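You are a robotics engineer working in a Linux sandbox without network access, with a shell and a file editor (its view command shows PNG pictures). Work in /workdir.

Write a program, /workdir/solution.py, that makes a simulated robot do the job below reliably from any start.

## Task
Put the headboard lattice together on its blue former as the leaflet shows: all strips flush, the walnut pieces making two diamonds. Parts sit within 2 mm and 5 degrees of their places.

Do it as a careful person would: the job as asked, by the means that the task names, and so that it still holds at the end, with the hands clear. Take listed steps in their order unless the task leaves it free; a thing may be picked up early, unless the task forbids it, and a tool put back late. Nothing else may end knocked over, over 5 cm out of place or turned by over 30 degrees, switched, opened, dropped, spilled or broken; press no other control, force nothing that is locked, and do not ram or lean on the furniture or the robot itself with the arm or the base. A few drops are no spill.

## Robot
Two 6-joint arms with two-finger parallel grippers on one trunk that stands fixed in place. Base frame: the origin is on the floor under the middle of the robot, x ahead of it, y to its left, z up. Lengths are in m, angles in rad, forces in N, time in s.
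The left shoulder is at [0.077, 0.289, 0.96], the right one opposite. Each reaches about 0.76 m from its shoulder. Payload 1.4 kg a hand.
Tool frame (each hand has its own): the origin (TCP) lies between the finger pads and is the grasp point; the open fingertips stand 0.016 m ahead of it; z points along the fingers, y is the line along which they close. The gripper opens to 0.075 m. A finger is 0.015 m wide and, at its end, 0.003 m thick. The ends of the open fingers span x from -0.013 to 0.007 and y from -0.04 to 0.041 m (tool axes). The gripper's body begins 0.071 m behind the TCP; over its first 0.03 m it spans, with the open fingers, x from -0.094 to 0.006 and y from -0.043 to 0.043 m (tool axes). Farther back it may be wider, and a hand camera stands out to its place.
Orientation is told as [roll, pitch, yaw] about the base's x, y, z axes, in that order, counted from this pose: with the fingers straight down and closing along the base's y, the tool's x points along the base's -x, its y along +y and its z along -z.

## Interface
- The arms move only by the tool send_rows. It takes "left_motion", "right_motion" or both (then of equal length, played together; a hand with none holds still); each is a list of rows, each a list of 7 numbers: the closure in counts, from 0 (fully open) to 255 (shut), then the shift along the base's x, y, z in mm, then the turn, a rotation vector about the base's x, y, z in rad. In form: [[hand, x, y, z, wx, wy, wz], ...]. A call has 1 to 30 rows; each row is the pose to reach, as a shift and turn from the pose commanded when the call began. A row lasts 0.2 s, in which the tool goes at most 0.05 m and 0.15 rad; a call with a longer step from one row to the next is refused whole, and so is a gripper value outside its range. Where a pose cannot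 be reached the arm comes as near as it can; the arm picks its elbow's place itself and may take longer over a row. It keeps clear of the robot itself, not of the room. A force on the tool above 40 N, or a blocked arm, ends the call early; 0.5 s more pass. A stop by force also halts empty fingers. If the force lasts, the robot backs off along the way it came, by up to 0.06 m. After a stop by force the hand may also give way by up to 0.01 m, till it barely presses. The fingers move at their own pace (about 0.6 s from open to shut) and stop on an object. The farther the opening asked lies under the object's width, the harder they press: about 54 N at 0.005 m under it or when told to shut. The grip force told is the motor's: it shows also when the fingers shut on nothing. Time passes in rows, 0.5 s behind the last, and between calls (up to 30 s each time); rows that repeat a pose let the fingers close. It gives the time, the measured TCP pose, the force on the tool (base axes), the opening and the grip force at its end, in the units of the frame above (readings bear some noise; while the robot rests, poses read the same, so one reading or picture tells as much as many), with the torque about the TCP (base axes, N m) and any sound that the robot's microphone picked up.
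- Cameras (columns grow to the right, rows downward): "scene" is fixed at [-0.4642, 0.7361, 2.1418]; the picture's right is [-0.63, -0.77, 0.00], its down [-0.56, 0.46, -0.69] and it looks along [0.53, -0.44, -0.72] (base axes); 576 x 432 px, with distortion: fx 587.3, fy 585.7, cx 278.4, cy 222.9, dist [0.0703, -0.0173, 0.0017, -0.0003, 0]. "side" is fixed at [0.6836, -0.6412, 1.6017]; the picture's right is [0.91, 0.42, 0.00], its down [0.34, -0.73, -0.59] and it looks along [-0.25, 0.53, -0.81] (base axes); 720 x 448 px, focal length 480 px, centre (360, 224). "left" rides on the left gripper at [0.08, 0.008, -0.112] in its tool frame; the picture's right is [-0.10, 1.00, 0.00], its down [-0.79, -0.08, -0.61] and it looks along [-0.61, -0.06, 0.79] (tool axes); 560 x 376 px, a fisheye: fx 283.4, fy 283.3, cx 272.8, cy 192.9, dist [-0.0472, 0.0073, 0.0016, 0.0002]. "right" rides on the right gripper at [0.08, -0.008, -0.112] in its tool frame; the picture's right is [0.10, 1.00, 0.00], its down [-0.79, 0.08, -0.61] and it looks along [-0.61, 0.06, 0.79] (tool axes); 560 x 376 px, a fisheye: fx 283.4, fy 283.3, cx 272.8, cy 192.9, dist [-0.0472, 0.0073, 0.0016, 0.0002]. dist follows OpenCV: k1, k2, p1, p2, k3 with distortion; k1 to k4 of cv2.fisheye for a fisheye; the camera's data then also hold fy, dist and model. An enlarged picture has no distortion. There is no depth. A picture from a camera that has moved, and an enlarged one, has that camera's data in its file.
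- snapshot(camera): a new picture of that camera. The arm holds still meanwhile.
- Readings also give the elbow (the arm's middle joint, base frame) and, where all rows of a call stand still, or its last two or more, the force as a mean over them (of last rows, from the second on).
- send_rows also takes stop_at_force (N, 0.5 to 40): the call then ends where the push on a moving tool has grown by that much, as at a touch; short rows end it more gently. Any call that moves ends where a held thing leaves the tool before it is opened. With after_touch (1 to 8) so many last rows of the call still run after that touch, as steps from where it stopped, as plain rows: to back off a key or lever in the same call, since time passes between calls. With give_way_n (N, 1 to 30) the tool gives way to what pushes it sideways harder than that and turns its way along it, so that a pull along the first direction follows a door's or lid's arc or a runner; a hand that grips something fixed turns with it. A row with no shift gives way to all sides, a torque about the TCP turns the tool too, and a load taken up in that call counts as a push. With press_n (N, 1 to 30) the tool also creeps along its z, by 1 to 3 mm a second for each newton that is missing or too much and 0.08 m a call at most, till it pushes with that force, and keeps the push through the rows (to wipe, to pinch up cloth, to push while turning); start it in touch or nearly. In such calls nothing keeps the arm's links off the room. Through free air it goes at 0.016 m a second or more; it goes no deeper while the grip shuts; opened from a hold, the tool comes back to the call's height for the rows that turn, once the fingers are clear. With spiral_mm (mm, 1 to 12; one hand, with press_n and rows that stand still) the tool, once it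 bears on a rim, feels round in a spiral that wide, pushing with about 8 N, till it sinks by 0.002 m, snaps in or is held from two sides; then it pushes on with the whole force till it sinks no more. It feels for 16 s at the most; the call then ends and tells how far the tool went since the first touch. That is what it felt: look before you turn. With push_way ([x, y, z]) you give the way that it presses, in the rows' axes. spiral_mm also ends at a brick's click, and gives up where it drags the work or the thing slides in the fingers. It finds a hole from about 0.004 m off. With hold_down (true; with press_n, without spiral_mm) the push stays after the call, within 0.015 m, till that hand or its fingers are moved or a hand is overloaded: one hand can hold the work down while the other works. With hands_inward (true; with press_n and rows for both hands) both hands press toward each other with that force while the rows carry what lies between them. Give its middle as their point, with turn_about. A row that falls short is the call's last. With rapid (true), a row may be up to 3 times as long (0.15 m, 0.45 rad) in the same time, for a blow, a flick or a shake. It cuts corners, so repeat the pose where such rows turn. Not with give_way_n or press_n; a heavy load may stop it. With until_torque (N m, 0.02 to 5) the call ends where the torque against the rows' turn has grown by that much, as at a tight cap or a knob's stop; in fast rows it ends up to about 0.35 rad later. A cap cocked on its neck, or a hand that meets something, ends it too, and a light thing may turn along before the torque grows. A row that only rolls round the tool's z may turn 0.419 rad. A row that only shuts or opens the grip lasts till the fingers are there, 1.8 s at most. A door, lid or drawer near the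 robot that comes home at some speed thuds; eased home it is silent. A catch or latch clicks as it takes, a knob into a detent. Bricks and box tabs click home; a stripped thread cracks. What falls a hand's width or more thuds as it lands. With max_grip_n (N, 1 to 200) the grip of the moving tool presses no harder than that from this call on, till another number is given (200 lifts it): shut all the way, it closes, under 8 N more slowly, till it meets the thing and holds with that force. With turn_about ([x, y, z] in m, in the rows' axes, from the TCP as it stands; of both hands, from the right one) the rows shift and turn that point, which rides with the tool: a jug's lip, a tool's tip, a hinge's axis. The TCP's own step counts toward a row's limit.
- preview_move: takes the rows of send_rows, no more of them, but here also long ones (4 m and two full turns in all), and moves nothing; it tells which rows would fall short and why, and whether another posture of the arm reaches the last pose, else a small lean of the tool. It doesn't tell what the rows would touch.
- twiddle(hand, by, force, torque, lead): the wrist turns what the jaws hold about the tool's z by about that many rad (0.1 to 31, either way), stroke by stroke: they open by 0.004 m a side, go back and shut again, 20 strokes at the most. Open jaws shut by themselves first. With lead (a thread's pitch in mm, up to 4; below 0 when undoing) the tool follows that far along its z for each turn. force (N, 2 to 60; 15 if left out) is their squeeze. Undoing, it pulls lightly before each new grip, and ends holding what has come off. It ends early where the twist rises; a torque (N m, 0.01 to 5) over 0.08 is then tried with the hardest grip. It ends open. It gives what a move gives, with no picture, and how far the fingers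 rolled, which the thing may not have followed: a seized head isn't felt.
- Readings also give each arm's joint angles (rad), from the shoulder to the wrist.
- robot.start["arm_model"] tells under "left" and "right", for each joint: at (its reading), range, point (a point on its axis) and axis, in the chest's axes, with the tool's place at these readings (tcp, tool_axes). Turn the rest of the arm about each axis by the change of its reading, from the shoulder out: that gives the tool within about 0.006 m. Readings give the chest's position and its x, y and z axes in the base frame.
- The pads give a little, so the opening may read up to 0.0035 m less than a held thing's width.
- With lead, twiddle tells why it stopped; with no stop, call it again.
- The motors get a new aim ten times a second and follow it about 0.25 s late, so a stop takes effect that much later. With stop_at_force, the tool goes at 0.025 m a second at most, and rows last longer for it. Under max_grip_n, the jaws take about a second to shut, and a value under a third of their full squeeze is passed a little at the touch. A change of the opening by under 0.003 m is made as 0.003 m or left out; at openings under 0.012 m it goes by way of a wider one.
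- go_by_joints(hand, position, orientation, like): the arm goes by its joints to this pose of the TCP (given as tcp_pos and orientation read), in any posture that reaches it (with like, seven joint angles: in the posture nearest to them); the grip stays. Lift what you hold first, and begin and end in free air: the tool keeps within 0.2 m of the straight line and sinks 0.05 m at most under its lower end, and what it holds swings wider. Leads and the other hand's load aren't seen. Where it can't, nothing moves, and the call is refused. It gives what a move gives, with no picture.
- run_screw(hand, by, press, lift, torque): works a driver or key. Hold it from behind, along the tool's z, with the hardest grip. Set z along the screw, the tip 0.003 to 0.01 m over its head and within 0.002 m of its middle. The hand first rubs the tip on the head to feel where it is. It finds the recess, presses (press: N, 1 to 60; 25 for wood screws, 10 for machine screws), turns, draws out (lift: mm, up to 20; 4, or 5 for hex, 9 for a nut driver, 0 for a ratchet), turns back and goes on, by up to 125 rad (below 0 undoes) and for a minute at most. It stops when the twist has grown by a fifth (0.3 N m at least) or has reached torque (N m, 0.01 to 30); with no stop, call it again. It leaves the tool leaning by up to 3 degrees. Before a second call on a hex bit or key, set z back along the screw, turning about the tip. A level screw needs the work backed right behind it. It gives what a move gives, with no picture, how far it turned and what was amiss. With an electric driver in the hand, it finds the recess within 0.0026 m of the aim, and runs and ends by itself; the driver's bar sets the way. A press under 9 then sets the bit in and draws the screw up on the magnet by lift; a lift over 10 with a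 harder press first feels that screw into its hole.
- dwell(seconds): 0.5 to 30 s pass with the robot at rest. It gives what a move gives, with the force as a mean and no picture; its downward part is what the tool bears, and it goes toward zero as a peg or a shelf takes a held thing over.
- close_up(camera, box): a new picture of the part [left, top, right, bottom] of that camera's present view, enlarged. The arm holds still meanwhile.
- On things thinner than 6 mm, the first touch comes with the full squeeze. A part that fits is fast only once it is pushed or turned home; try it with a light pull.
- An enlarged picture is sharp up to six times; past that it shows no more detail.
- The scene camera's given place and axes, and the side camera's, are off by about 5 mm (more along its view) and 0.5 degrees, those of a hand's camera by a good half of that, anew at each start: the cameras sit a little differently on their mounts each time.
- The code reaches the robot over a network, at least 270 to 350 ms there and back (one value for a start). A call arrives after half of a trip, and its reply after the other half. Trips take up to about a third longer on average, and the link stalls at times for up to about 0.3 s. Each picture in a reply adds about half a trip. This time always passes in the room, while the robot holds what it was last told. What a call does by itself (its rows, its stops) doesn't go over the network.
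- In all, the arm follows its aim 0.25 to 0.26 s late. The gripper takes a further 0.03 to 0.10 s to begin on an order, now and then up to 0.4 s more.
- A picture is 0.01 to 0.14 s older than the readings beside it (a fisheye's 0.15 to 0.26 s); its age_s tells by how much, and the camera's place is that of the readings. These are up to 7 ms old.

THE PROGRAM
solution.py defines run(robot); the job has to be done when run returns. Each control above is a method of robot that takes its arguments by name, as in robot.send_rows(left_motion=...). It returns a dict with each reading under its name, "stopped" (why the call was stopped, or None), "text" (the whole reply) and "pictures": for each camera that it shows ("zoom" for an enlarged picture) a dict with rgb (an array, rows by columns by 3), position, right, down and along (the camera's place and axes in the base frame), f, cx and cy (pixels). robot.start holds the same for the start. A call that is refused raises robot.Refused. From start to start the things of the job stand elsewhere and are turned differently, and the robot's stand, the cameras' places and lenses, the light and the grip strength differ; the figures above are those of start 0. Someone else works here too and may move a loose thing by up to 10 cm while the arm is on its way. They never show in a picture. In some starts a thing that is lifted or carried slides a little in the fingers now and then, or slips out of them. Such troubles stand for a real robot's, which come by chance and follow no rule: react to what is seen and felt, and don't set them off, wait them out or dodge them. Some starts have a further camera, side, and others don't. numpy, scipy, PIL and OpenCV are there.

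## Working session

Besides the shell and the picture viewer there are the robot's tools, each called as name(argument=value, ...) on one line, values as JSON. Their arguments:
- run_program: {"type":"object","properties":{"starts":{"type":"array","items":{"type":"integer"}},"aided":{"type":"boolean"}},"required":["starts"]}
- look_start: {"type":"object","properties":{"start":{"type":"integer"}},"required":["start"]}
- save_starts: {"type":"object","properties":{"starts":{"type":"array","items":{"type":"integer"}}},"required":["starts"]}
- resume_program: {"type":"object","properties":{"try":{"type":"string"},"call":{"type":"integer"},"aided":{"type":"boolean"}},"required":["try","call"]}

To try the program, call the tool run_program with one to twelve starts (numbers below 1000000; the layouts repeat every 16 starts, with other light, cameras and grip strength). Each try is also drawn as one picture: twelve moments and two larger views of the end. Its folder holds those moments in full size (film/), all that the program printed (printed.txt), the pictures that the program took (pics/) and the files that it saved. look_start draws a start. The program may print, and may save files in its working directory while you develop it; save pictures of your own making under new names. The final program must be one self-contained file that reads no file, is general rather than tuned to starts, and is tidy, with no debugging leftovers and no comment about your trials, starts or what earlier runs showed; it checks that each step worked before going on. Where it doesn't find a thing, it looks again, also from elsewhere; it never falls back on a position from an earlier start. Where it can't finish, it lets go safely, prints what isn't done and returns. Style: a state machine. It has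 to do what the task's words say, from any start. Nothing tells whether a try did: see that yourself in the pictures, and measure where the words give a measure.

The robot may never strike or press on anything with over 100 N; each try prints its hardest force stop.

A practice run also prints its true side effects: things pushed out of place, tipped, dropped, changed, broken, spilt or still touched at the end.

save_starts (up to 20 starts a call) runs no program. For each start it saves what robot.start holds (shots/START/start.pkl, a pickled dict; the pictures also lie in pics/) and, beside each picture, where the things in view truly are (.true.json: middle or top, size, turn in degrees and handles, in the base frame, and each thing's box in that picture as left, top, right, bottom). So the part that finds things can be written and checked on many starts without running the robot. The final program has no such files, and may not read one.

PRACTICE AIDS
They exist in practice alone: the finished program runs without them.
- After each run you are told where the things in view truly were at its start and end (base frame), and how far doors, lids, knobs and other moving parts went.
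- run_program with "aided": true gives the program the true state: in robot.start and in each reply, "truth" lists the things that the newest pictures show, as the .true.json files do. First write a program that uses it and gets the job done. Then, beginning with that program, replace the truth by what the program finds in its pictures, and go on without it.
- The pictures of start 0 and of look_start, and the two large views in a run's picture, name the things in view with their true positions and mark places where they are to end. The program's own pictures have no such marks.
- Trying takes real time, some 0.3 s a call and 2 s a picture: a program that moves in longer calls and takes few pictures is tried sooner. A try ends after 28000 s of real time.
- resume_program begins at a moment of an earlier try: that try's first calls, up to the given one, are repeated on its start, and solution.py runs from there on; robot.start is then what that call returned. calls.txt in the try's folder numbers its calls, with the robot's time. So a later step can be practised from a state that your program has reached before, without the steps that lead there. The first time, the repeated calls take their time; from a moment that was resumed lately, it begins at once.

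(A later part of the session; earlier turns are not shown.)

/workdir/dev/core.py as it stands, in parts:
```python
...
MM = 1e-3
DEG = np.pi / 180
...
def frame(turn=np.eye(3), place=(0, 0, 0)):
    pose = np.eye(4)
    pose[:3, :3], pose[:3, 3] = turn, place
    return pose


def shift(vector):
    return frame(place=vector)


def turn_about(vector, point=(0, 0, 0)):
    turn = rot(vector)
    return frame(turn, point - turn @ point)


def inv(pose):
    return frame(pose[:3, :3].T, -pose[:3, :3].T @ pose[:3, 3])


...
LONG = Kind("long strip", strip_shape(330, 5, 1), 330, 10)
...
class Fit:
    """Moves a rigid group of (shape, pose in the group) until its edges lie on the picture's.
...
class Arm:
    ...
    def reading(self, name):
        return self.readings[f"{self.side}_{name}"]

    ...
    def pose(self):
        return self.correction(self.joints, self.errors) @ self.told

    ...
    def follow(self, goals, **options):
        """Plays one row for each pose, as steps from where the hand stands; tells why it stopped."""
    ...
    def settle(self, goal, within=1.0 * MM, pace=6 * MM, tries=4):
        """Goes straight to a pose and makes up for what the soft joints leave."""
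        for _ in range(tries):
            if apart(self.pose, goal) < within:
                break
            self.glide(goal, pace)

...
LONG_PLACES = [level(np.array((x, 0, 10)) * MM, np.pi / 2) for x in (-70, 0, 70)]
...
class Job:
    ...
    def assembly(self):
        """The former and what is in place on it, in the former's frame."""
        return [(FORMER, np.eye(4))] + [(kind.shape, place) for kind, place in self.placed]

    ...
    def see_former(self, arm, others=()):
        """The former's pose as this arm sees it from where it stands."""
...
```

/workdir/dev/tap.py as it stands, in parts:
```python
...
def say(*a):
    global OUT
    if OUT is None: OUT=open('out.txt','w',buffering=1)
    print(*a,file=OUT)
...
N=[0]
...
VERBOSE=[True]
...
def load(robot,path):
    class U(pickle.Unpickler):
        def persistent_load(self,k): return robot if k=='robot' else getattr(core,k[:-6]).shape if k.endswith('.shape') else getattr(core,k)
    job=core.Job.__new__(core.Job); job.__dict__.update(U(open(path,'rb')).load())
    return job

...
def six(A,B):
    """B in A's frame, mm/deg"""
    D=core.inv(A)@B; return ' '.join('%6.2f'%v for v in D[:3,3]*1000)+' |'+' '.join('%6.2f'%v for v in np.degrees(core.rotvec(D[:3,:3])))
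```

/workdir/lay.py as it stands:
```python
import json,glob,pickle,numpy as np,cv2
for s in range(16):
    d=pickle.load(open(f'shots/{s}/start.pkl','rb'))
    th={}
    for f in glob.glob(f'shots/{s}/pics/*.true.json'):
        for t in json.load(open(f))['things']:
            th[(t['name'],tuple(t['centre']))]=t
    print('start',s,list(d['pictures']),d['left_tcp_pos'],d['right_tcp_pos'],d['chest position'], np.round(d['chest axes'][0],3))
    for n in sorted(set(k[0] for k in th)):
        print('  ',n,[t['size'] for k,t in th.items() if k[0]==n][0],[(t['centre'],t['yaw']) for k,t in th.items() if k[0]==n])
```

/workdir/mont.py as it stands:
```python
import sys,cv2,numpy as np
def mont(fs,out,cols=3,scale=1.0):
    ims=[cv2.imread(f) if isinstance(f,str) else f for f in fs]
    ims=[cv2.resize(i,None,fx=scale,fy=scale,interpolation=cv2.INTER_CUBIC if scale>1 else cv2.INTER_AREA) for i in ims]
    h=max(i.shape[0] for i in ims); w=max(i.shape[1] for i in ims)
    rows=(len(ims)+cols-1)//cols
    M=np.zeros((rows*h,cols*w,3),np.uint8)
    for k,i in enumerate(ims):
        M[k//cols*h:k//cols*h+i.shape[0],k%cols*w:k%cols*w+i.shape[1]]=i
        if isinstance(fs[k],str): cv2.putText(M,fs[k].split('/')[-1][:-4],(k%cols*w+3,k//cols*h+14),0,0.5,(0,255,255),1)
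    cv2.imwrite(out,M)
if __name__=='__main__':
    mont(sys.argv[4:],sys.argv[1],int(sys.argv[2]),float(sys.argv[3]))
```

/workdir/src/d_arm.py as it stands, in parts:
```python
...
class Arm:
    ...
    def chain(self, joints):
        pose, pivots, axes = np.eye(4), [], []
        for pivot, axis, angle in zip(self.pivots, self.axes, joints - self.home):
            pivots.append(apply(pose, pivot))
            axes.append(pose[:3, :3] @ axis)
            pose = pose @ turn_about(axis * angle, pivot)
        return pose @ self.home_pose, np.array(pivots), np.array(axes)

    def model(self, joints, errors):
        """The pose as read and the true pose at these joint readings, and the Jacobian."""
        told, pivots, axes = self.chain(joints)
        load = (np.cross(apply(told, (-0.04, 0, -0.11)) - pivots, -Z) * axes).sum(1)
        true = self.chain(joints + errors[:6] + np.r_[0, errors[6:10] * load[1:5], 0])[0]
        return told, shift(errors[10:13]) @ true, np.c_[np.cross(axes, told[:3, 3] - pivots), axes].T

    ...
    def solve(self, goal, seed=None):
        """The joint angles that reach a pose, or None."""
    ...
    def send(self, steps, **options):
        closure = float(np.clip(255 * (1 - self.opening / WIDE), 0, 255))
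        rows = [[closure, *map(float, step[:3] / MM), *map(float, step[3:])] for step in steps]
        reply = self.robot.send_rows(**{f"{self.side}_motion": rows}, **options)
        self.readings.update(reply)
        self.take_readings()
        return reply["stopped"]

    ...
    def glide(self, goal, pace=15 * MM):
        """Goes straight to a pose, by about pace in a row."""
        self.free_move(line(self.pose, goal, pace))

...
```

View /workdir/runs/010_start10/film.png

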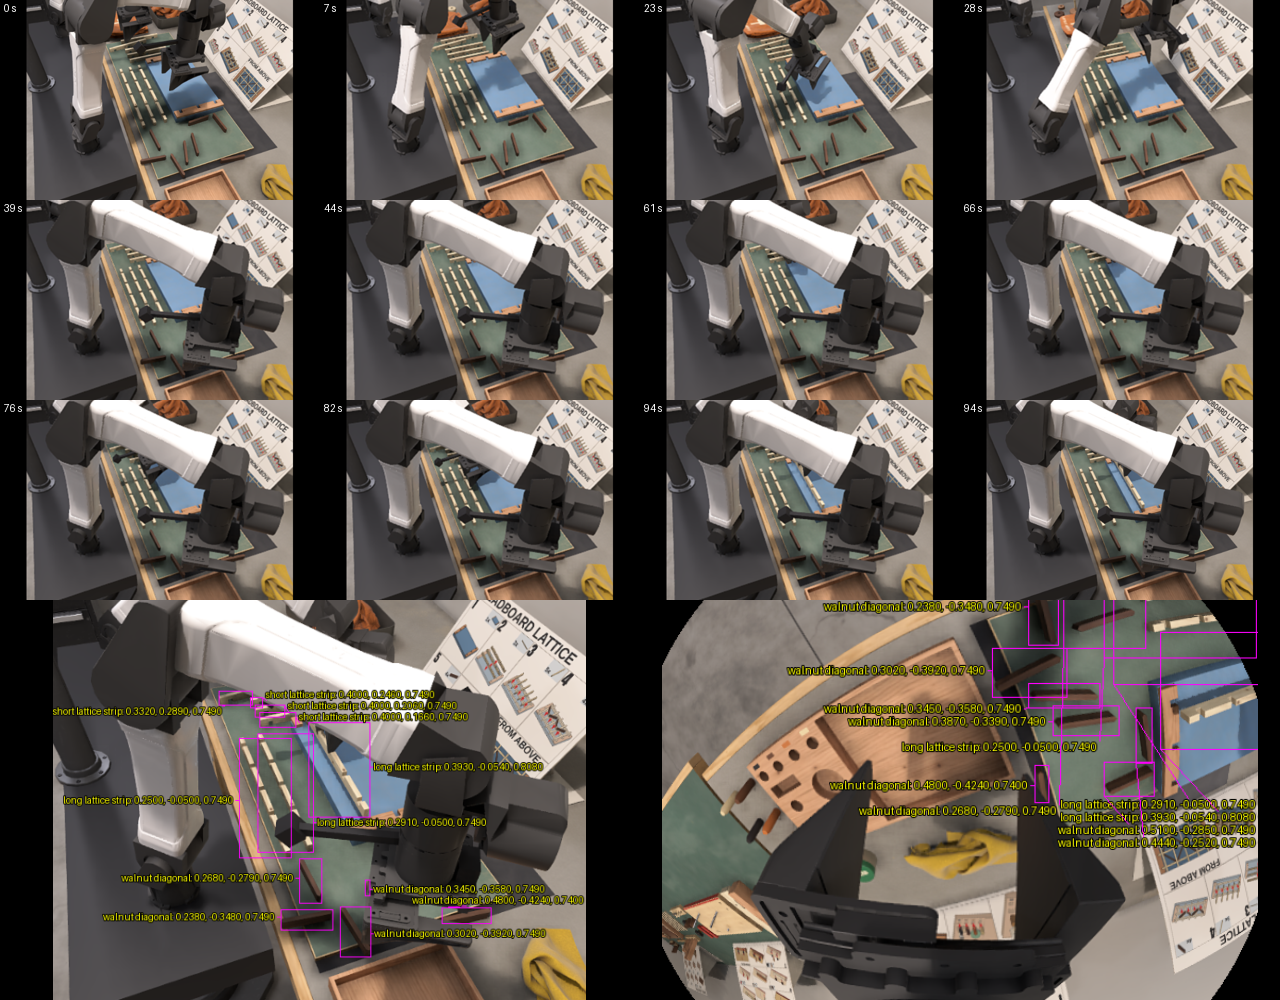

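```bash
cd /workdir && tail -12 runs/010_start10/calls.txt | cut -c1-260; ls runs runs/010_start10 runs/010_start10/pics; cat dev/show.py; python3 lay.py | head -60
```

```text
36 79.4 s send_rows
37 80.6 s send_rows
38 81.8 s send_rows
39 82.1 s snapshot
40 84.1 s send_rows
41 85.3 s send_rows
42 86.5 s send_rows
43 88.4 s send_rows
44 90.2 s send_rows
45 90.5 s snapshot
46 93.5 s send_rows
47 93.8 s snapshot
runs:
002_start11
003_start10
004_start10
005_start10
005_start2
005_start7
006_start2
007_start2
008_start2
008_start4
009_start0
009_start1
009_start10
009_start13
009_start5
009_start9
010_start10

runs/010_start10:
calls.pkl
calls.txt
film
film.png
fits.pkl
out.txt
pics
printed.txt
solution.py
state_cal.pkl
state_held.pkl

runs/010_start10/pics:
000_left.json
000_left.png
000_right.json
000_right.png
000_scene.json
000_scene.png
000_side.json
000_side.png
004_right.json
004_right.png
006_right.json
006_right.png
009_right.json
009_right.png
011_right.json
011_right.png
014_right.json
014_right.png
016_right.json
016_right.png
019_right.json
019_right.png
025_left.json
025_left.png
027_left.json
027_left.png
030_left.json
030_left.png
032_left.json
032_left.png
035_left.json
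035_left.png
037_left.json
037_left.png
041_left.json
041_left.png
044_left.json
044_left.png
050_left.json
050_left.png
057_left.json
057_left.png
060_left.json
060_left.png
import sys; sys.path.insert(0,'/workdir/dev'); sys.path.insert(0,'/workdir')
import pickle,glob,numpy as np,cv2
from mont import mont
def stream(f):
    out=[]
    try:
        with open(f,'rb') as h:
            while True: out.append(pickle.load(h))
    except (EOFError,FileNotFoundError,pickle.UnpicklingError): return out
def rundir(r): return r if '/' in r else glob.glob('/workdir/runs/%s*'%r.replace(':','_start'))[0] if ':' not in r else '/workdir/runs/'+r.replace(':','_start')
def picfiles(d):
    calls=stream(d+'/calls.pkl'); ns=[i for i,c in enumerate(calls) if c[0] in('snapshot','close_up')]
    fs=sorted([f for f in glob.glob(d+'/pics/*.png')],key=lambda f:int(f.split('/')[-1].split('_')[0]))
    fs=[f for f in fs if not f.split('/')[-1].startswith('000')]
    return dict(zip(ns,fs[-len(ns):] if len(fs)>len(ns) else fs))
def overlay(d,n,k=1,crop=None,marks=True,fits=None,pf=None):
    pf=pf or picfiles(d); n=min(pf,key=lambda m:abs(m-n)); im=cv2.imread(pf[n]); x0=y0=0
    if crop: x0,y0,x1,y1=crop; im=im[y0:y1,x0:x1]
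    im=cv2.resize(im,None,fx=k,fy=k,interpolation=cv2.INTER_CUBIC)
    if marks:
      for f in fits or stream(d+'/fits.pkl'):
        if f['n']==n and f['q']>=marks-1:
            for uv,g in zip(f['uv'],f['good']):
                p=(uv-(x0,y0)+.5)*k-.5; cv2.circle(im,(int(p[0]*16),int(p[1]*16)),int(7*max(k,1.5)),(0,255,0) if g>0.5 else (0,0,255),-1,cv2.LINE_AA,4)
    cv2.putText(im,'#%d'%n,(3,14),0,0.5,(0,255,255),1); return im
if __name__=='__main__':
    # show.py run:start cols scale marks(0 none, 1+minq) crop|- n...
    d=rundir(sys.argv[1]); crop=None if sys.argv[5]=='-' else [int(v) for v in sys.argv[5].split(',')]
    fits=stream(d+'/fits.pkl'); pf=picfiles(d)
    mont([overlay(d,int(n),float(sys.argv[3]),crop,float(sys.argv[4]),fits,pf) for n in sys.argv[6:]],'/workdir/v/a.png',int(sys.argv[2]),1.0)
start 0 ['scene', 'right', 'left', 'side'] [0.3171, 0.1033, 0.9637] [0.2459, -0.4839, 0.9924] [0.0, -0.0, 0.96] [1. 0. 0.]
   long lattice strip [0.33, 0.01, 0.02] [([0.35, 0.0, 0.749], -90.0), ([0.391, 0.0, 0.749], -90.0), ([0.432, 0.0, 0.749], -90.0)]
   short lattice strip [0.01, 0.19, 0.02] [([0.5, 0.216, 0.749], -90.0), ([0.483, 0.254, 0.749], 93.0), ([0.5, 0.296, 0.749], -90.0), ([0.574, 0.329, 0.749], -88.0), ([0.5, 0.376, 0.749], -90.0)]
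   walnut diagonal [0.084, 0.008, 0.02] [([0.352, -0.237, 0.749], -43.0), ([0.659, -0.347, 0.749], 143.0), ([0.428, -0.313, 0.749], 177.0), ([0.34, -0.346, 0.749], 122.0), ([0.411, -0.225, 0.749], -87.0), ([0.61, -0.243, 0.749], 6.0), ([0.56, -0.296, 0.749], 0.0), ([0.56, -0.336, 0.749], 0.0)]
start 1 ['scene', 'right', 'left', 'side'] [0.2767, 0.4384, 0.961] [0.2416, -0.4858, 0.9851] [0.0, -0.0001, 0.9599] [1. 0. 0.]
   long lattice strip [0.33, 0.01, 0.02] [([0.4, 0.0, 0.749], -90.0), ([0.441, 0.0, 0.749], -90.0), ([0.482, 0.0, 0.749], -90.0)]
   short lattice strip [0.01, 0.19, 0.02] [([0.55, 0.216, 0.749], -90.0), ([0.55, 0.256, 0.749], -90.0), ([0.55, 0.296, 0.749], -90.0), ([0.55, 0.336, 0.749], -90.0), ([0.55, 0.376, 0.749], -90.0)]
   walnut diagonal [0.084, 0.008, 0.02] [([0.427, -0.294, 0.749], -89.0), ([0.616, -0.344, 0.749], 9.0), ([0.49, -0.296, 0.749], 0.0), ([0.384, -0.258, 0.749], -82.0), ([0.497, -0.373, 0.734], -4.0), ([0.448, -0.199, 0.749], -9.0), ([0.689, -0.225, 0.749], 171.0), ([0.695, -0.296, 0.749], 6.0)]
start 2 ['scene', 'right', 'left', 'side'] [0.2747, 0.0015, 0.9642] [0.3029, -0.2471, 1.0118] [-0.0001, -0.0001, 0.9599] [1. 0. 0.]
   long lattice strip [0.33, 0.01, 0.02] [([0.242, -0.059, 0.749], 84.0), ([0.291, -0.1, 0.749], -90.0), ([0.332, -0.1, 0.749], -90.0)]
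   short lattice strip [0.01, 0.19, 0.02] [([0.4, 0.116, 0.749], -90.0), ([0.4, 0.156, 0.749], -90.0), ([0.4, 0.196, 0.749], -90.0), ([0.4, 0.236, 0.749], -90.0), ([0.4, 0.276, 0.749], -90.0)]
   walnut diagonal [0.084, 0.008, 0.02] [([0.328, -0.326, 0.749], -34.0), ([0.241, -0.398, 0.749], -141.0), ([0.34, -0.396, 0.749], 0.0), ([0.264, -0.481, 0.734], 176.0), ([0.547, -0.458, 0.749], 127.0), ([0.472, -0.452, 0.749], -44.0), ([0.528, -0.318, 0.749], 176.0), ([0.233, -0.31, 0.749], 161.0)]
start 3 ['scene', 'right', 'left', 'side'] [0.2729, 0.0309, 0.964] [0.2887, -0.1664, 1.0043] [0.0, -0.0001, 0.96] [1. 0. 0.]
   long lattice strip [0.33, 0.01, 0.02] [([0.3, -0.05, 0.749], -90.0), ([0.341, -0.05, 0.749], -90.0), ([0.382, -0.05, 0.749], -90.0)]
   short lattice strip [0.01, 0.19, 0.02] [([0.365, 0.172, 0.749], -96.0), ([0.45, 0.206, 0.749], -90.0), ([0.45, 0.246, 0.749], -90.0), ([0.493, 0.28, 0.749], 86.0), ([0.45, 0.326, 0.749], -90.0)]
   walnut diagonal [0.084, 0.008, 0.02] [([0.39, -0.266, 0.749], 0.0), ([0.39, -0.306, 0.749], 0.0), ([0.485, -0.329, 0.749], 145.0), ([0.362, -0.399, 0.749], 65.0), ([0.51, -0.266, 0.749], 0.0), ([0.607, -0.313, 0.749], 22.0), ([0.499, -0.398, 0.749], -143.0), ([0.279, -0.375, 0.749], 16.0)]
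start 4 ['scene', 'right', 'left', 'side'] [0.2936, 0.4109, 0.9626] [0.3155, -0.2395, 1.0028] [0.0001, 0.0003, 0.96] [1. 0. 0.]
   long lattice strip [0.33, 0.01, 0.02] [([0.4, -0.1, 0.749], -90.0), ([0.441, -0.1, 0.749], -90.0), ([0.482, -0.1, 0.749], -90.0)]
   short lattice strip [0.01, 0.19, 0.02] [([0.508, 0.11, 0.749], 84.0), ([0.55, 0.156, 0.749], -90.0), ([0.55, 0.196, 0.749], -90.0), ([0.55, 0.236, 0.749], -90.0), ([0.55, 0.276, 0.749], -90.0)]
   walnut diagonal [0.084, 0.008, 0.02] [([0.482, -0.359, 0.749], 125.0), ([0.698, -0.448, 0.749], 93.0), ([0.409, -0.427, 0.749], -16.0), ([0.383, -0.317, 0.749], -146.0), ([0.535, -0.359, 0.749], 87.0), ([0.61, -0.356, 0.749], 0.0), ([0.525, -0.458, 0.749], -177.0), ([0.695, -0.341, 0.749], 110.0)]
start 5 ['scene', 'right', 'left', 'side'] [0.2749, 0.0028, 0.9642] [0.2737, -0.2843, 1.0265] [0.0, 0.0002, 0.96] [1. 0. 0.]
   long lattice strip [0.33, 0.01, 0.02] [([0.3, -0.15, 0.749], -90.0), ([0.341, -0.15, 0.749], -90.0), ([0.382, -0.15, 0.749], -90.0)]
   short lattice strip [0.01, 0.19, 0.02] [([0.45, 0.066, 0.749], -90.0), ([0.45, 0.106, 0.749], -90.0), ([0.45, 0.146, 0.749], -90.0), ([0.468, 0.196, 0.749], 89.0), ([0.45, 0.226, 0.749], -90.0)]
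   walnut diagonal [0.084, 0.008, 0.02] [([0.39, -0.366, 0.749], 0.0), ([0.39, -0.406, 0.749], 0.0), ([0.572, -0.45, 0.749], 89.0), ([0.513, -0.541, 0.745], 64.0), ([0.51, -0.366, 0.749], 0.0), ([0.466, -0.472, 0.749], -174.0), ([0.356, -0.464, 0.749], 72.0), ([0.269, -0.45, 0.74], 41.0)]
start 6 ['scene', 'right', 'left', 'side'] [0.2928, 0.1603, 1.0226] [0.3162, -0.1066, 0.9634] [-0.0002, 0.0002, 0.9599] [1. 0. 0.]
   long lattice strip [0.33, 0.01, 0.02] [([0.35, 0.05, 0.749], -90.0), ([0.391, 0.05, 0.749], -90.0), ([0.432, 0.05, 0.749], -90.0)]
   short lattice strip [0.01, 0.19, 0.02] [([0.5, 0.266, 0.749], -90.0), ([0.5, 0.306, 0.749], -90.0), ([0.5, 0.346, 0.749], -90.0), ([0.5, 0.386, 0.749], -90.0), ([0.5, 0.426, 0.749], -90.0)]
   walnut diagonal [0.084, 0.008, 0.02] [([0.377, -0.177, 0.749], 5.0), ([0.588, -0.17, 0.749], 4.0), ([0.353, -0.262, 0.749], -71.0), ([0.471, -0.29, 0.749], 67.0), ([0.566, -0.256, 0.749], -38.0), ([0.56, -0.206, 0.749], 0.0), ([0.561, -0.324, 0.74], 165.0), ([0.646, -0.254, 0.749], 103.0)]
start 7 ['scene', 'right', 'left', 'side'] [0.2682, 0.0485, 0.9643] [0.3405, -0.2488, 0.9633] [-0.0001, -0.0, 0.96] [1. 0. 0.]
   long lattice strip [0.33, 0.01, 0.02] [([0.3, 0.0, 0.749], -90.0), ([0.341, 0.0, 0.749], -90.0), ([0.382, 0.0, 0.749], -90.0)]
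   short lattice strip [0.01, 0.19, 0.02] [([0.45, 0.216, 0.749], -90.0), ([0.45, 0.256, 0.749], -90.0), ([0.45, 0.296, 0.749], -90.0), ([0.477, 0.333, 0.749], -92.0), ([0.45, 0.376, 0.749], -90.0)]
   walnut diagonal [0.084, 0.008, 0.02] [([0.444, -0.238, 0.749], -37.0), ([0.307, -0.254, 0.749], -173.0), ([0.34, -0.206, 0.749], 171.0), ([0.427, -0.292, 0.749], 175.0), ([0.365, -0.368, 0.74], -180.0), ([0.532, -0.388, 0.74], 147.0), ([0.591, -0.247, 0.749], 98.0), ([0.603, -0.363, 0.748], 110.0)]
start 8 ['scene', 'right', 'left', 'side'] [0.3147, 0.1186, 0.9634] [0.2446, -0.4843, 0.9986] [0.0001, 0.0, 0.96] [1. 0. 0.]
   long lattice strip [0.33, 0.01, 0.02] [([0.35, 0.0, 0.749], -90.0), ([0.391, 0.0, 0.749], -90.0), ([0.432, 0.0, 0.749], -90.0)]
   short lattice strip [0.01, 0.19, 0.02] [([0.438, 0.207, 0.749], 95.0), ([0.53, 0.249, 0.749], -86.0), ([0.494, 0.284, 0.749], 90.0), ([0.5, 0.336, 0.749], -90.0), ([0.5, 0.376, 0.749], -90.0)]
   walnut diagonal [0.084, 0.008, 0.02] [([0.444, -0.38, 0.734], 167.0), ([0.618, -0.388, 0.74], 145.0), ([0.356, -0.326, 0.749], 74.0), ([0.644, -0.307, 0.749], 120.0), ([0.355, -0.235, 0.749], -13.0), ([0.491, -0.237, 0.749], 88.0), ([0.458, -0.28, 0.749], 85.0), ([0.557, -0.292, 0.749], -107.0)]
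start 9 ['scene', 'right', 'left', 'side'] [0.2744, 0.013, 0.9641] [0.2716, -0.2859, 1.0066] [0.0, -0.0001, 0.96] [1. 0. 0.]
   long lattice strip [0.33, 0.01, 0.02] [([0.35, -0.1, 0.749], -90.0), ([0.391, -0.1, 0.749], -90.0), ([0.432, -0.1, 0.749], -90.0)]
   short lattice strip [0.01, 0.19, 0.02] [([0.462, 0.107, 0.749], 95.0), ([0.446, 0.163, 0.749], -85.0), ([0.5, 0.196, 0.749], -90.0), ([0.5, 0.236, 0.749], -90.0), ([0.53, 0.275, 0.749], 94.0)]
   walnut diagonal [0.084, 0.008, 0.02] [([0.469, -0.387, 0.749], 35.0), ([0.536, -0.349, 0.749], -93.0), ([0.737, -0.402, 0.74], -40.0), ([0.338, -0.439, 0.749], -143.0), ([0.341, -0.373, 0.749], 153.0), ([0.654, -0.394, 0.749], -75.0), ([0.338, -0.313, 0.749], 29.0), ([0.441, -0.476, 0.734], 175.0)]
start 10 ['scene', 'right', 'left', 'side'] [0.2675, 0.0653, 0.9633] [0.3277, -0.2201, 0.9637] [-0.0001, -0.0, 0.9601] [1. 0. 0.]
   long lattice strip [0.33, 0.01, 0.02] [([0.25, -0.05, 0.749], -90.0), ([0.291, -0.05, 0.749], -90.0), ([0.332, -0.05, 0.749], -90.0)]
   short lattice strip [0.01, 0.19, 0.02] [([0.4, 0.166, 0.749], -90.0), ([0.4, 0.206, 0.749], -90.0), ([0.4, 0.246, 0.749], -90.0), ([0.332, 0.289, 0.749], 97.0), ([0.4, 0.326, 0.749], -90.0)]
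   walnut diagonal [0.084, 0.008, 0.02] [([0.302, -0.392, 0.749], 97.0), ([0.48, -0.424, 0.74], -7.0), ([0.238, -0.348, 0.749], 173.0), ([0.345, -0.358, 0.749], 72.0), ([0.268, -0.279, 0.749], -86.0), ([0.51, -0.285, 0.749], -86.0), ([0.387, -0.339, 0.749], -102.0), ([0.444, -0.252, 0.749], -177.0)]
start 11 ['scene', 'right', 'left', 'side'] [0.2874, 0.4182, 0.9624] [0.2224, -0.5042, 0.9626] [-0.0001, -0.0001, 0.96] [1. 0. 0.]
   long lattice strip [0.33, 0.01, 0.02] [([0.404, -0.215, 0.749], 87.0), ([0.441, -0.05, 0.749], -90.0), ([0.482, -0.05, 0.749], -90.0)]
   short lattice strip [0.01, 0.19, 0.02] [([0.55, 0.166, 0.749], -90.0), ([0.55, 0.206, 0.749], -90.0), ([0.55, 0.246, 0.749], -90.0), ([0.55, 0.286, 0.749], -90.0), ([0.55, 0.326, 0.749], -90.0)]
   walnut diagonal [0.084, 0.008, 0.02] [([0.49, -0.266, 0.749], 0.0), ([0.49, -0.306, 0.749], 0.0), ([0.49, -0.346, 0.749], 0.0), ([0.486, -0.431, 0.74], -179.0), ([0.619, -0.271, 0.749], 20.0), ([0.61, -0.306, 0.749], 0.0), ([0.61, -0.346, 0.749], 0.0), ([0.651, -0.43, 0.739], -146.0)]
start 12 ['scene', 'right', 'left', 'side'] [0.3492, 0.1859, 0.9635] [0.2652, -0.4579, 0.991] [0.0, 0.0002, 0.9599] [1. 0. 0.]
   long lattice strip [0.33, 0.01, 0.02] [([0.4, 0.05, 0.749], -90.0), ([0.441, 0.05, 0.749], -90.0), ([0.482, 0.05, 0.749], -90.0)]
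   short lattice strip [0.01, 0.19, 0.02] [([0.55, 0.266, 0.749], -90.0), ([0.55, 0.306, 0.749], -90.0), ([0.55, 0.346, 0.749], -90.0), ([0.55, 0.386, 0.749], -90.0), ([0.55, 0.426, 0.749], -90.0)]
   walnut diagonal [0.084, 0.008, 0.02] [([0.428, -0.135, 0.749], 0.0), ([0.502, -0.185, 0.749], 43.0), ([0.558, -0.197, 0.749], 92.0), ([0.426, -0.244, 0.749], 91.0), ([0.615, -0.2, 0.749], 47.0), ([0.703, -0.189, 0.749], 45.0), ([0.652, -0.29, 0.749], 37.0), ([0.555, -0.286, 0.749], 29.0)]
start 13 ['scene', 'right', 'left', 'side'] [0.2728, 0.0281, 0.9639] [0.2001, -0.5237, 0.9625] [-0.0001, 0.0001, 0.9601] [1. 0. 0.]
   long lattice strip [0.33, 0.01, 0.02] [([0.359, -0.309, 0.749], 89.0), ([0.391, -0.1, 0.749], -90.0), ([0.432, -0.1, 0.749], -90.0)]
   short lattice strip [0.01, 0.19, 0.02] [([0.5, 0.116, 0.749], -90.0), ([0.5, 0.156, 0.749], -90.0), ([0.5, 0.196, 0.749], -90.0), ([0.53, 0.241, 0.749], -88.0), ([0.5, 0.276, 0.749], -90.0)]
   walnut diagonal [0.084, 0.008, 0.02] [([0.44, -0.316, 0.749], 0.0), ([0.506, -0.348, 0.749], -169.0), ([0.43, -0.419, 0.749], -174.0), ([0.51, -0.472, 0.734], 2.0), ([0.584, -0.375, 0.749], -78.0), ([0.653, -0.351, 0.749], 136.0), ([0.66, -0.46, 0.743], 81.0), ([0.56, -0.436, 0.749], 0.0)]
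start 14 ['scene', 'right', 'left', 'side'] [0.2998, 0.3963, 0.9611] [0.2956, -0.2616, 1.0286] [0.0001, 0.0, 0.96] [1. 0. 0.]
   long lattice strip [0.33, 0.01, 0.02] [([0.35, -0.1, 0.749], -90.0), ([0.391, -0.1, 0.749], -90.0), ([0.432, -0.1, 0.749], -90.0)]
   short lattice strip [0.01, 0.19, 0.02] [([0.5, 0.116, 0.749], -90.0), ([0.5, 0.156, 0.749], -90.0), ([0.5, 0.196, 0.749], -90.0), ([0.5, 0.236, 0.749], -90.0), ([0.5, 0.276, 0.749], -90.0)]
   walnut diagonal [0.084, 0.008, 0.02] [([0.403, -0.433, 0.749], 177.0), ([0.475, -0.47, 0.74], -3.0), ([0.47, -0.36, 0.749], -48.0), ([0.374, -0.47, 0.74], 180.0), ([0.582, -0.332, 0.749], -5.0), ([0.596, -0.375, 0.749], 1.0), ([0.351, -0.367, 0.749], 105.0), ([0.631, -0.483, 0.745], -53.0)]
```

```bash
cd /workdir && python3 dev/show.py 010:10 2 1.4 1 - 45 47
```

```text
(no output)
```

View /workdir/v/a.png

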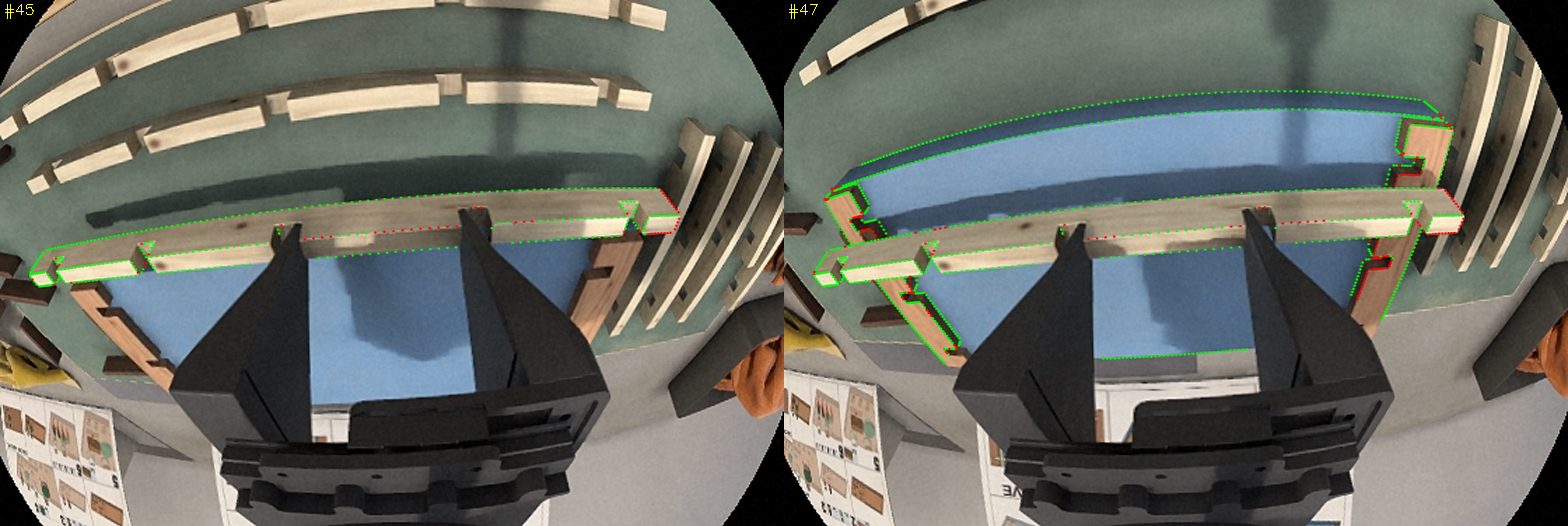

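```bash
cd /workdir && cat > dev/ex.py <<'EOF'
from tap import *
from core import *
def D(x=0,y=0,z=0,rx=0,ry=0,rz=0,about=(0,0,0)):
    return shift(np.array((x,y,z))*MM)@turn_about(np.array((rx,ry,rz))*DEG,np.array(about)*MM)
class Ex:
    def __init__(s,job,arm,kind,place,hold):
        s.job,s.arm,s.kind,s.place,s.hold=job,arm,kind,place,hold; s.F=job.former
    def goal(s,d): return s.F@s.place@d@s.hold
    def tell(s,tag):
        a=s.arm; R=(s.F@s.place)[:3,:3]
        say('#%d %-10s'%(N[0],tag),six(s.F@s.place,a.pose@inv(s.hold)),' f',R.T@np.array(a.reading('wrist_force')),'t %.1f'%a.readings['clock'])
    def see(s,tag='see',update=False,doubt=(.002,.002,.002,.05,.02,.02)):
        a=s.arm; v=VERBOSE[0]; VERBOSE[0]=False
        F,pic=s.job.see_former(a,[(s.kind.shape,a.pose@inv(s.hold))])
        f=Fit(pic,[(s.kind.shape,np.eye(4))],a.pose@inv(s.hold),doubt,[(sh,F@at) for sh,at in s.job.assembly()],6)
        say('#%d %-10s'%(N[0],tag),six(F@s.place,f.pose),' q %.2f'%f.quality,' dF',six(s.F,F),' dH',six(a.pose@inv(s.hold),f.pose))
        VERBOSE[0]=v
        if update: s.F=F; s.hold=inv(f.pose)@a.pose
    def rows(s,tag,ds,**o):
        """steps given in the place's frame, from where the hand is, about the part's middle"""
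        P=s.arm.pose@inv(s.hold); W=frame((s.F@s.place)[:3,:3],P[:3,3])
        r=s.arm.follow([W@d@inv(W)@s.arm.pose for d in ds],**o); s.tell(tag); return r
def ramp(a,b,n): return [D(*(np.array(a,float)+(np.array(b,float)-a)*(i+1)/n)) for i in range(n)]
DOWN=[0,0,-1]
O=np.zeros(6)
EOF
cat > solution.py <<'EOF'
import sys; sys.path.insert(0,'/workdir/dev')
from ex import *
@guard
def run(robot):
    job=load(robot,'/workdir/runs/010_start10/state_held.pkl'); arm=job.left
    e=Ex(job,arm,LONG,LONG_PLACES[0],job.hold)
    e.tell('start'); e.see(update=True)
    # place frame: x along the strip (world +y), y toward the robot (world -x)
    g=D(2,-2.5,13)@D(rx=-15,about=(0,5,-10))
    arm.settle(e.goal(g),0.8*MM); say('want',six(np.eye(4),g)); e.tell('hover'); e.see(update=True)
    arm.settle(e.goal(g),0.8*MM); e.tell('hover'); e.see(update=True)
    e.rows('press',[D()]*8,press_n=3,push_way=DOWN); e.see()
    say(arm.readings['text'])
    e.rows('along',ramp(O,(-12,0,0,0,0,0),8)+[D(-12)]*2,press_n=3,push_way=DOWN); e.see()
    e.rows('toward',ramp(O,(0,12,0,0,0,0),8)+[D(0,12)]*2,press_n=3,push_way=DOWN); e.see()
    e.rows('roll',[D(0,6)@D(rx=15*(i+1)/10,about=(0,5,-10)) for i in range(10)]+[D(0,6)@D(rx=15,about=(0,5,-10))]*4,press_n=3,push_way=DOWN); e.see()
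    e.rows('press',[D()]*8,press_n=6,push_way=DOWN); e.see()
EOF
```

```text
(no output)
```

resume_program(try="010_start10", call=47)

```text
start 10: the program ran to its end; ended at 123 s after 21 calls; force stops 0; side effects: la long2 is still touched; picture: runs/011_start10/film.png
truly, at the start (base frame, m): long lattice strip middle [0.25, -0.05, 0.749], turned -90.0 degrees; long lattice strip middle [0.291, -0.05, 0.749], turned -90.0 degrees; long lattice strip middle [0.332, -0.05, 0.749], turned -90.0 degrees; short lattice strip middle [0.4, 0.166, 0.749], turned -90.0 degrees; short lattice strip middle [0.4, 0.206, 0.749], turned -90.0 degrees; short lattice strip middle [0.4, 0.246, 0.749], turned -90.0 degrees; short lattice strip middle [0.332, 0.289, 0.749], turned 97.0 degrees; short lattice strip middle [0.4, 0.326, 0.749], turned -90.0 degrees; walnut diagonal middle [0.302, -0.392, 0.749], turned 97.0 degrees; walnut diagonal middle [0.48, -0.424, 0.74], turned -7.0 degrees; walnut diagonal middle [0.238, -0.348, 0.749], turned 173.0 degrees; walnut diagonal middle [0.345, -0.358, 0.749], turned 72.0 degrees; walnut diagonal middle [0.268, -0.279, 0.749], turned -86.0 degrees; walnut diagonal middle [0.51, -0.285, 0.749], turned -86.0 degrees; walnut diagonal middle [0.387, -0.339, 0.749], turned -102.0 degrees; walnut diagonal middle [0.444, -0.252, 0.749], turned -177.0 degrees
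truly, at the end (base frame, m): long lattice strip middle [0.25, -0.05, 0.749], turned -90.0 degrees; long lattice strip middle [0.291, -0.05, 0.749], turned -90.0 degrees; long lattice strip middle [0.39, -0.054, 0.783], turned -88.0 degrees; short lattice strip middle [0.4, 0.166, 0.749], turned -90.0 degrees; short lattice strip middle [0.4, 0.206, 0.749], turned -90.0 degrees; short lattice strip middle [0.4, 0.246, 0.749], turned -90.0 degrees; short lattice strip middle [0.332, 0.289, 0.749], turned 97.0 degrees; short lattice strip middle [0.4, 0.326, 0.749], turned -90.0 degrees; walnut diagonal middle [0.302, -0.392, 0.749], turned 97.0 degrees; walnut diagonal middle [0.48, -0.424, 0.74], turned -7.0 degrees; walnut diagonal middle [0.238, -0.348, 0.749], turned 173.0 degrees; walnut diagonal middle [0.345, -0.358, 0.749], turned 72.0 degrees; walnut diagonal middle [0.268, -0.279, 0.749], turned -86.0 degrees; walnut diagonal middle [0.51, -0.285, 0.749], turned -86.0 degrees; walnut diagonal middle [0.387, -0.339, 0.749], turned -101.0 degrees; walnut diagonal middle [0.444, -0.252, 0.749], turned -177.0 degrees
```

```bash
cd /workdir && cat runs/011_start10/out.txt
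```

```text
#0 start       -3.88  -1.19  32.84 | -0.72   0.00   0.22  f [-0.29 -0.3   0.5 ] t 93.5
#1 see         -4.00  -1.14  34.41 | -0.76  -0.04   0.22  q 0.85  dF   0.19   0.20  -1.65 | -0.04   0.06   0.00  dH  -0.01   0.00   0.00 | -0.00   0.00  -0.01
want   2.00   0.26  13.95 |-15.00   0.00   0.00
#5 hover        1.36  -0.27  14.06 |-15.30   0.01   0.01  f [-1.88 -1.23 -1.  ] t 100.3
#6 see          3.15  -0.32  12.26 |-14.77   0.16   0.06  q 0.84  dF  -0.50  -1.55   1.21 |  0.19  -0.18   0.07  dH   0.12  -0.06  -0.07 |  0.26   0.04  -0.02
#10 hover        1.75  -0.49  15.67 |-15.26   0.13  -0.14  f [ 0.1 -0.1 -0.8] t 105.7
#11 see          1.82  -0.35  15.28 |-15.27   0.14  -0.02  q 0.83  dF  -0.37  -0.21  -0.70 | -0.01   0.07  -0.09  dH   0.03  -0.05  -0.04 |  0.02   0.04  -0.02
#12 press        0.53  -2.28   8.95 |-15.71   0.26  -0.01  f [-0.01  1.    2.6 ] t 108.7
#13 see          0.43  -1.52   8.78 |-15.58   0.30  -0.09  q 0.83  dF  -0.06   0.05  -0.31 |  0.04   0.01   0.10  dH   0.01  -0.04  -0.03 |  0.03   0.00  -0.01
clock: 108.7
left_tcp_pos: [0.3852, -0.0123, 0.7971]
left_orientation: [-0.045, -0.365, 0.068]
left_wrist_force: [-1.0, 0.0, 2.6]
left_mean force: [-0.86, 0.47, 2.06]
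left_wrist_torque: [0.33, 0.03, 0.02]
left_gripper_width: 0.0584
left_grasp_force: 59.1
left_joint angles: [0.785, 0.709, 0.0, 1.606, 0.548, 1.812, 0.81]
left_elbow: [0.1959, 0.1652, 1.1611]
right_tcp_pos: [0.2668, -0.4821, 0.9701]
right_orientation: [-0.031, -0.049, -0.461]
right_wrist_force: [-0.2, -0.5, -0.9]
right_mean force: [0.05, -0.05, 0.0]
right_wrist_torque: [-0.03, 0.0, -0.01]
right_gripper_width: 0.0749
right_grasp_force: 0.0
right_joint angles: [-0.677, 0.126, 0.0, 1.724, 1.237, 1.592, -0.215]
right_elbow: [0.101, -0.3331, 1.2219]
left joints allow a turn about the tool's z of: [2.967, -1.222]
chest position: [-0.0001, -0.0, 0.9601]
chest axes: [[1.0, 0.0, 0.0], [0.0, 1.0, 0.0], [0.0, 0.0, 1.0]]
#14 along       -1.81  -2.01   8.85 |-15.15  -0.49  -0.21  f [6.37 2.4  4.39] t 112.1
#15 see         -1.00  -2.17   9.14 |-15.10  -0.29  -0.22  q 0.83  dF  -0.96  -1.03  -0.71 | -0.02   0.06  -0.01  dH   0.02  -0.02   0.33 |  0.04   0.31  -0.01
#16 toward      -2.52   0.46   8.06 |-15.87  -0.46   0.78  f [ 5.83 -0.81  5.69] t 115.5
#17 see         -0.71  -0.34   8.18 |-15.81   0.12   0.64  q 0.82  dF  -1.47  -2.00  -0.21 |  0.01  -0.10   0.03  dH   0.01  -0.06   0.39 | -0.11   0.54  -0.04
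#18 roll        -5.05   2.92   8.08 | -2.01  -0.23   1.33  f [ 2.23 -0.87  4.29] t 119.7
#19 see         -3.69   1.15   9.16 | -2.47   0.01   1.59  q 0.88  dF  -2.08  -1.87  -1.07 | -0.09   0.02  -0.21  dH  -0.16   0.10   0.53 | -0.51   0.43   0.02
#20 press       -5.21   3.01   7.86 | -2.02  -0.24   1.34  f [ 2.73 -0.86  6.09] t 122.7
#21 see         -3.90   1.20   9.11 | -2.50   0.01   1.57  q 0.88  dF  -2.09  -1.86  -1.28 | -0.10   0.05  -0.21  dH  -0.16   0.09   0.50 | -0.50   0.44   0.01
```

```bash
cd /workdir && cat > solution.py <<'EOF'
import sys; sys.path.insert(0,'/workdir/dev')
from ex import *
def fine(arm):
    q=arm.joints.copy()
    t,_,J=arm.model(q,arm.errors*0)
    return t,J
@guard
def run(robot):
    job=load(robot,'/workdir/runs/010_start10/state_held.pkl'); arm=job.left
    arm.glide(shift(Z*0.05)@arm.pose)
    for rep,sg in enumerate((np.array([1,1,1,1,1,1.]),np.array([1,-1,1,-1,-1,1.]))):
      q0=arm.joints.copy(); T0=arm.told.copy(); C0=arm.chain(q0)[0]
      def cmd(c): return T0@inv(C0)@arm.chain(q0+c*sg)[0]@inv(TIP)
      def meas():
        q=arm.joints.copy()
        for _ in range(3):
            t,_,J=arm.model(q,arm.errors*0); q=q+np.linalg.solve(J,gap(t,C0@inv(T0)@arm.told))
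        return q,J
      prev=0
      for c in [40,36,32,28,24,20,16,10,0,-20,-16,-12,-8,-4,0,4,10,12,14]:
        c*=1e-3; n=max(1,int(abs(c-prev)/0.01))
        st=[gap(cmd(prev),cmd(prev+(c-prev)*(i+1)/n)) for i in range(n)]
        arm.send(st+st[-1:]*(1 if rep==0 else 0)); prev=c
        q,J=meas(); w=np.r_[arm.reading('wrist_force'),arm.reading('wrist_torque')]
        w[3:]+=np.cross(arm.told[:3,:3]@(0,0,-0.016),w[:3])
        say('%3.0f'%(c*1e3),'lead',' '.join('%6.1f'%v for v in (c-(q-q0)*sg)*1e3),' tau',' '.join('%5.2f'%v for v in -J.T@w*sg))
      say('')
EOF
```

```text
(no output)
```

resume_program(try="010_start10", call=47)

```text
start 10: the program ran to its end; ended at 140 s after 39 calls; force stops 0; side effects: la long2 is still touched; picture: runs/012_start10/film.png
truly, at the start (base frame, m): long lattice strip middle [0.25, -0.05, 0.749], turned -90.0 degrees; long lattice strip middle [0.291, -0.05, 0.749], turned -90.0 degrees; long lattice strip middle [0.332, -0.05, 0.749], turned -90.0 degrees; short lattice strip middle [0.4, 0.166, 0.749], turned -90.0 degrees; short lattice strip middle [0.4, 0.206, 0.749], turned -90.0 degrees; short lattice strip middle [0.4, 0.246, 0.749], turned -90.0 degrees; short lattice strip middle [0.332, 0.289, 0.749], turned 97.0 degrees; short lattice strip middle [0.4, 0.326, 0.749], turned -90.0 degrees; walnut diagonal middle [0.302, -0.392, 0.749], turned 97.0 degrees; walnut diagonal middle [0.48, -0.424, 0.74], turned -7.0 degrees; walnut diagonal middle [0.238, -0.348, 0.749], turned 173.0 degrees; walnut diagonal middle [0.345, -0.358, 0.749], turned 72.0 degrees; walnut diagonal middle [0.268, -0.279, 0.749], turned -86.0 degrees; walnut diagonal middle [0.51, -0.285, 0.749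], turned -86.0 degrees; walnut diagonal middle [0.387, -0.339, 0.749], turned -102.0 degrees; walnut diagonal middle [0.444, -0.252, 0.749], turned -177.0 degrees
truly, at the end (base frame, m): long lattice strip middle [0.25, -0.05, 0.749], turned -90.0 degrees; long lattice strip middle [0.291, -0.05, 0.749], turned -90.0 degrees; long lattice strip middle [0.379, -0.055, 0.845], turned -90.0 degrees; short lattice strip middle [0.4, 0.166, 0.749], turned -90.0 degrees; short lattice strip middle [0.4, 0.206, 0.749], turned -90.0 degrees; short lattice strip middle [0.4, 0.246, 0.749], turned -90.0 degrees; short lattice strip middle [0.332, 0.289, 0.749], turned 97.0 degrees; short lattice strip middle [0.4, 0.326, 0.749], turned -90.0 degrees; walnut diagonal middle [0.302, -0.392, 0.749], turned 97.0 degrees; walnut diagonal middle [0.48, -0.424, 0.74], turned -7.0 degrees; walnut diagonal middle [0.238, -0.348, 0.749], turned 173.0 degrees; walnut diagonal middle [0.345, -0.358, 0.749], turned 72.0 degrees; walnut diagonal middle [0.268, -0.279, 0.749], turned -86.0 degrees; walnut diagonal middle [0.51, -0.285, 0.749], turned -86.0 degrees; walnut diagonal middle [0.387, -0.339, 0.749], turned -102.0 degrees; walnut diagonal middle [0.444, -0.252, 0.749], turned -177.0 degrees
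```

```bash
cd /workdir && cat runs/012_start10/out.txt
```

```text
 40 lead    2.6   13.6    8.2   -4.3   11.8    8.5  tau  0.03 -0.87 -1.78 -1.39 -0.07  0.19
 36 lead    0.2    6.4   13.2  -10.6    8.4    4.2  tau -0.25 -0.34 -0.37 -0.19  0.08  0.01
 32 lead   -4.5    2.3   11.9  -13.7    5.1   -0.4  tau  0.02 -0.81 -1.70 -1.36 -0.05  0.19
 28 lead   -2.6   -1.5   15.9  -16.4    3.0   -2.1  tau -0.04 -0.36 -0.21  0.02 -0.01 -0.05
 24 lead   -2.5   -0.2   15.2  -14.1    0.8   -4.3  tau -0.77 -0.47 -0.34 -0.07  0.26 -0.08
 20 lead   -1.8   -1.0    8.0  -10.8    3.2    3.8  tau -0.39  0.09 -0.04 -0.13  0.13  0.01
 16 lead   -1.5   -0.9   18.2  -16.0    1.9    0.9  tau  0.12  0.26  1.20  1.16 -0.00 -0.21
 10 lead    0.8   -6.3   15.6  -14.9    6.7    2.9  tau -0.00 -0.72 -0.03  0.43 -0.06 -0.07
  0 lead    0.1   -2.2   10.0  -15.7    2.0   -1.4  tau  0.07 -1.20 -1.85 -1.27 -0.12  0.15
-20 lead   -1.2   -2.9   10.6  -14.3   -1.2   -1.0  tau -0.13 -0.32 -0.17  0.01  0.04 -0.01
-16 lead    1.8    2.4   14.4  -14.2    2.6    1.8  tau -0.56  0.22  0.28  0.17  0.18 -0.04
-12 lead    3.6    6.2   10.6   -8.6    7.1    5.1  tau  0.29 -0.13 -0.04  0.04 -0.13 -0.01
 -8 lead    4.7   10.8   10.0   -7.1    9.8    4.7  tau  0.19  0.03  0.16  0.17 -0.05 -0.01
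 -4 lead    1.7   13.1   10.6   -8.6    8.3    5.2  tau  0.20  0.36  1.42  1.35 -0.03 -0.18
  0 lead    2.7   14.1    9.0   -7.3    9.3    8.5  tau  0.10 -0.08 -0.02  0.03 -0.11  0.04
  4 lead    3.6   17.4    3.5   -3.2    9.7    3.8  tau -0.41 -0.42 -0.74 -0.54  0.14  0.10
 10 lead    2.0   19.0   -2.1   -0.6   10.4    5.2  tau  0.01 -0.16 -0.32 -0.27  0.03  0.03
 12 lead    2.5   14.1    4.0   -5.0   11.6    6.3  tau -0.12 -0.15 -0.21 -0.15  0.06  0.01
 14 lead    4.3   16.7   -0.9   -1.6   12.9    8.8  tau  0.38  0.21  0.34  0.24 -0.14  0.01

 40 lead   -1.0   21.3   16.6   14.3   11.0   -0.3  tau  0.18 -0.10  0.62 -0.59  0.10 -0.08
 36 lead   -3.3   13.6    6.7    8.1    8.4   -4.5  tau -0.24  0.17  0.06 -0.14 -0.05 -0.04
 32 lead   -5.6    9.4    5.4    7.1    7.1   -6.7  tau -0.15  0.41 -0.35  0.13 -0.03 -0.01
 28 lead   -4.6    6.2    2.0    2.7    2.8   -5.8  tau  0.08 -0.03  0.41 -0.41  0.00 -0.08
 24 lead   -2.0    5.2    8.0    7.1   -1.6   -5.3  tau -0.13  0.37 -0.51  0.35 -0.07  0.02
 20 lead   -4.1    5.5   10.5    9.5   -0.2   -7.4  tau -0.39  0.59 -0.25 -0.10 -0.10 -0.03
 16 lead   -4.5    7.7   15.1   12.3    2.6   -8.0  tau  0.08  0.66 -0.89  0.58  0.07  0.06
 10 lead   -4.3    2.3    7.8    5.8    2.0   -9.8  tau -0.58  0.73 -1.61  1.37 -0.17  0.10
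  0 lead   -4.5    4.5   10.9    6.9    0.5  -10.5  tau  0.30  0.22 -0.08 -0.06  0.09  0.00
-20 lead   -3.9    8.4   15.4   10.9    1.7   -9.3  tau -0.07  0.52 -1.42  1.25 -0.03  0.13
-16 lead   -0.6   12.4   19.1   15.4    3.6   -6.0  tau -0.67  0.67 -1.61  1.38 -0.20  0.11
-12 lead   -0.4   11.8   10.8    6.2    4.7   -3.5  tau -0.13 -0.37  1.78 -1.75 -0.01 -0.26
 -8 lead   -0.1   18.4   16.5   12.9    9.5   -1.4  tau  0.10  0.66 -0.34 -0.03  0.11 -0.01
 -4 lead    0.4   16.8   17.8   12.3    8.6   -0.5  tau  0.08 -0.74  2.00 -1.74 -0.03 -0.19
  0 lead   -1.5   21.1   21.3   18.6   11.3   -1.5  tau -0.11 -0.09  0.79 -0.85 -0.05 -0.10
  4 lead   -1.5   16.1   14.2   12.3   11.3   -1.0  tau  0.51 -0.69  1.79 -1.53  0.11 -0.21
 10 lead   -1.8    7.1   -5.4    0.8   10.4    1.0  tau  0.40 -0.23  0.79 -0.72  0.22 -0.03
 12 lead   -2.7   11.5    0.9    6.2   12.5    0.1  tau -0.36  0.01  0.19 -0.22 -0.09 -0.07
 14 lead    2.1   10.9    6.3    7.2    6.2    0.2  tau  0.18 -0.56  1.54 -1.32  0.09 -0.18
```

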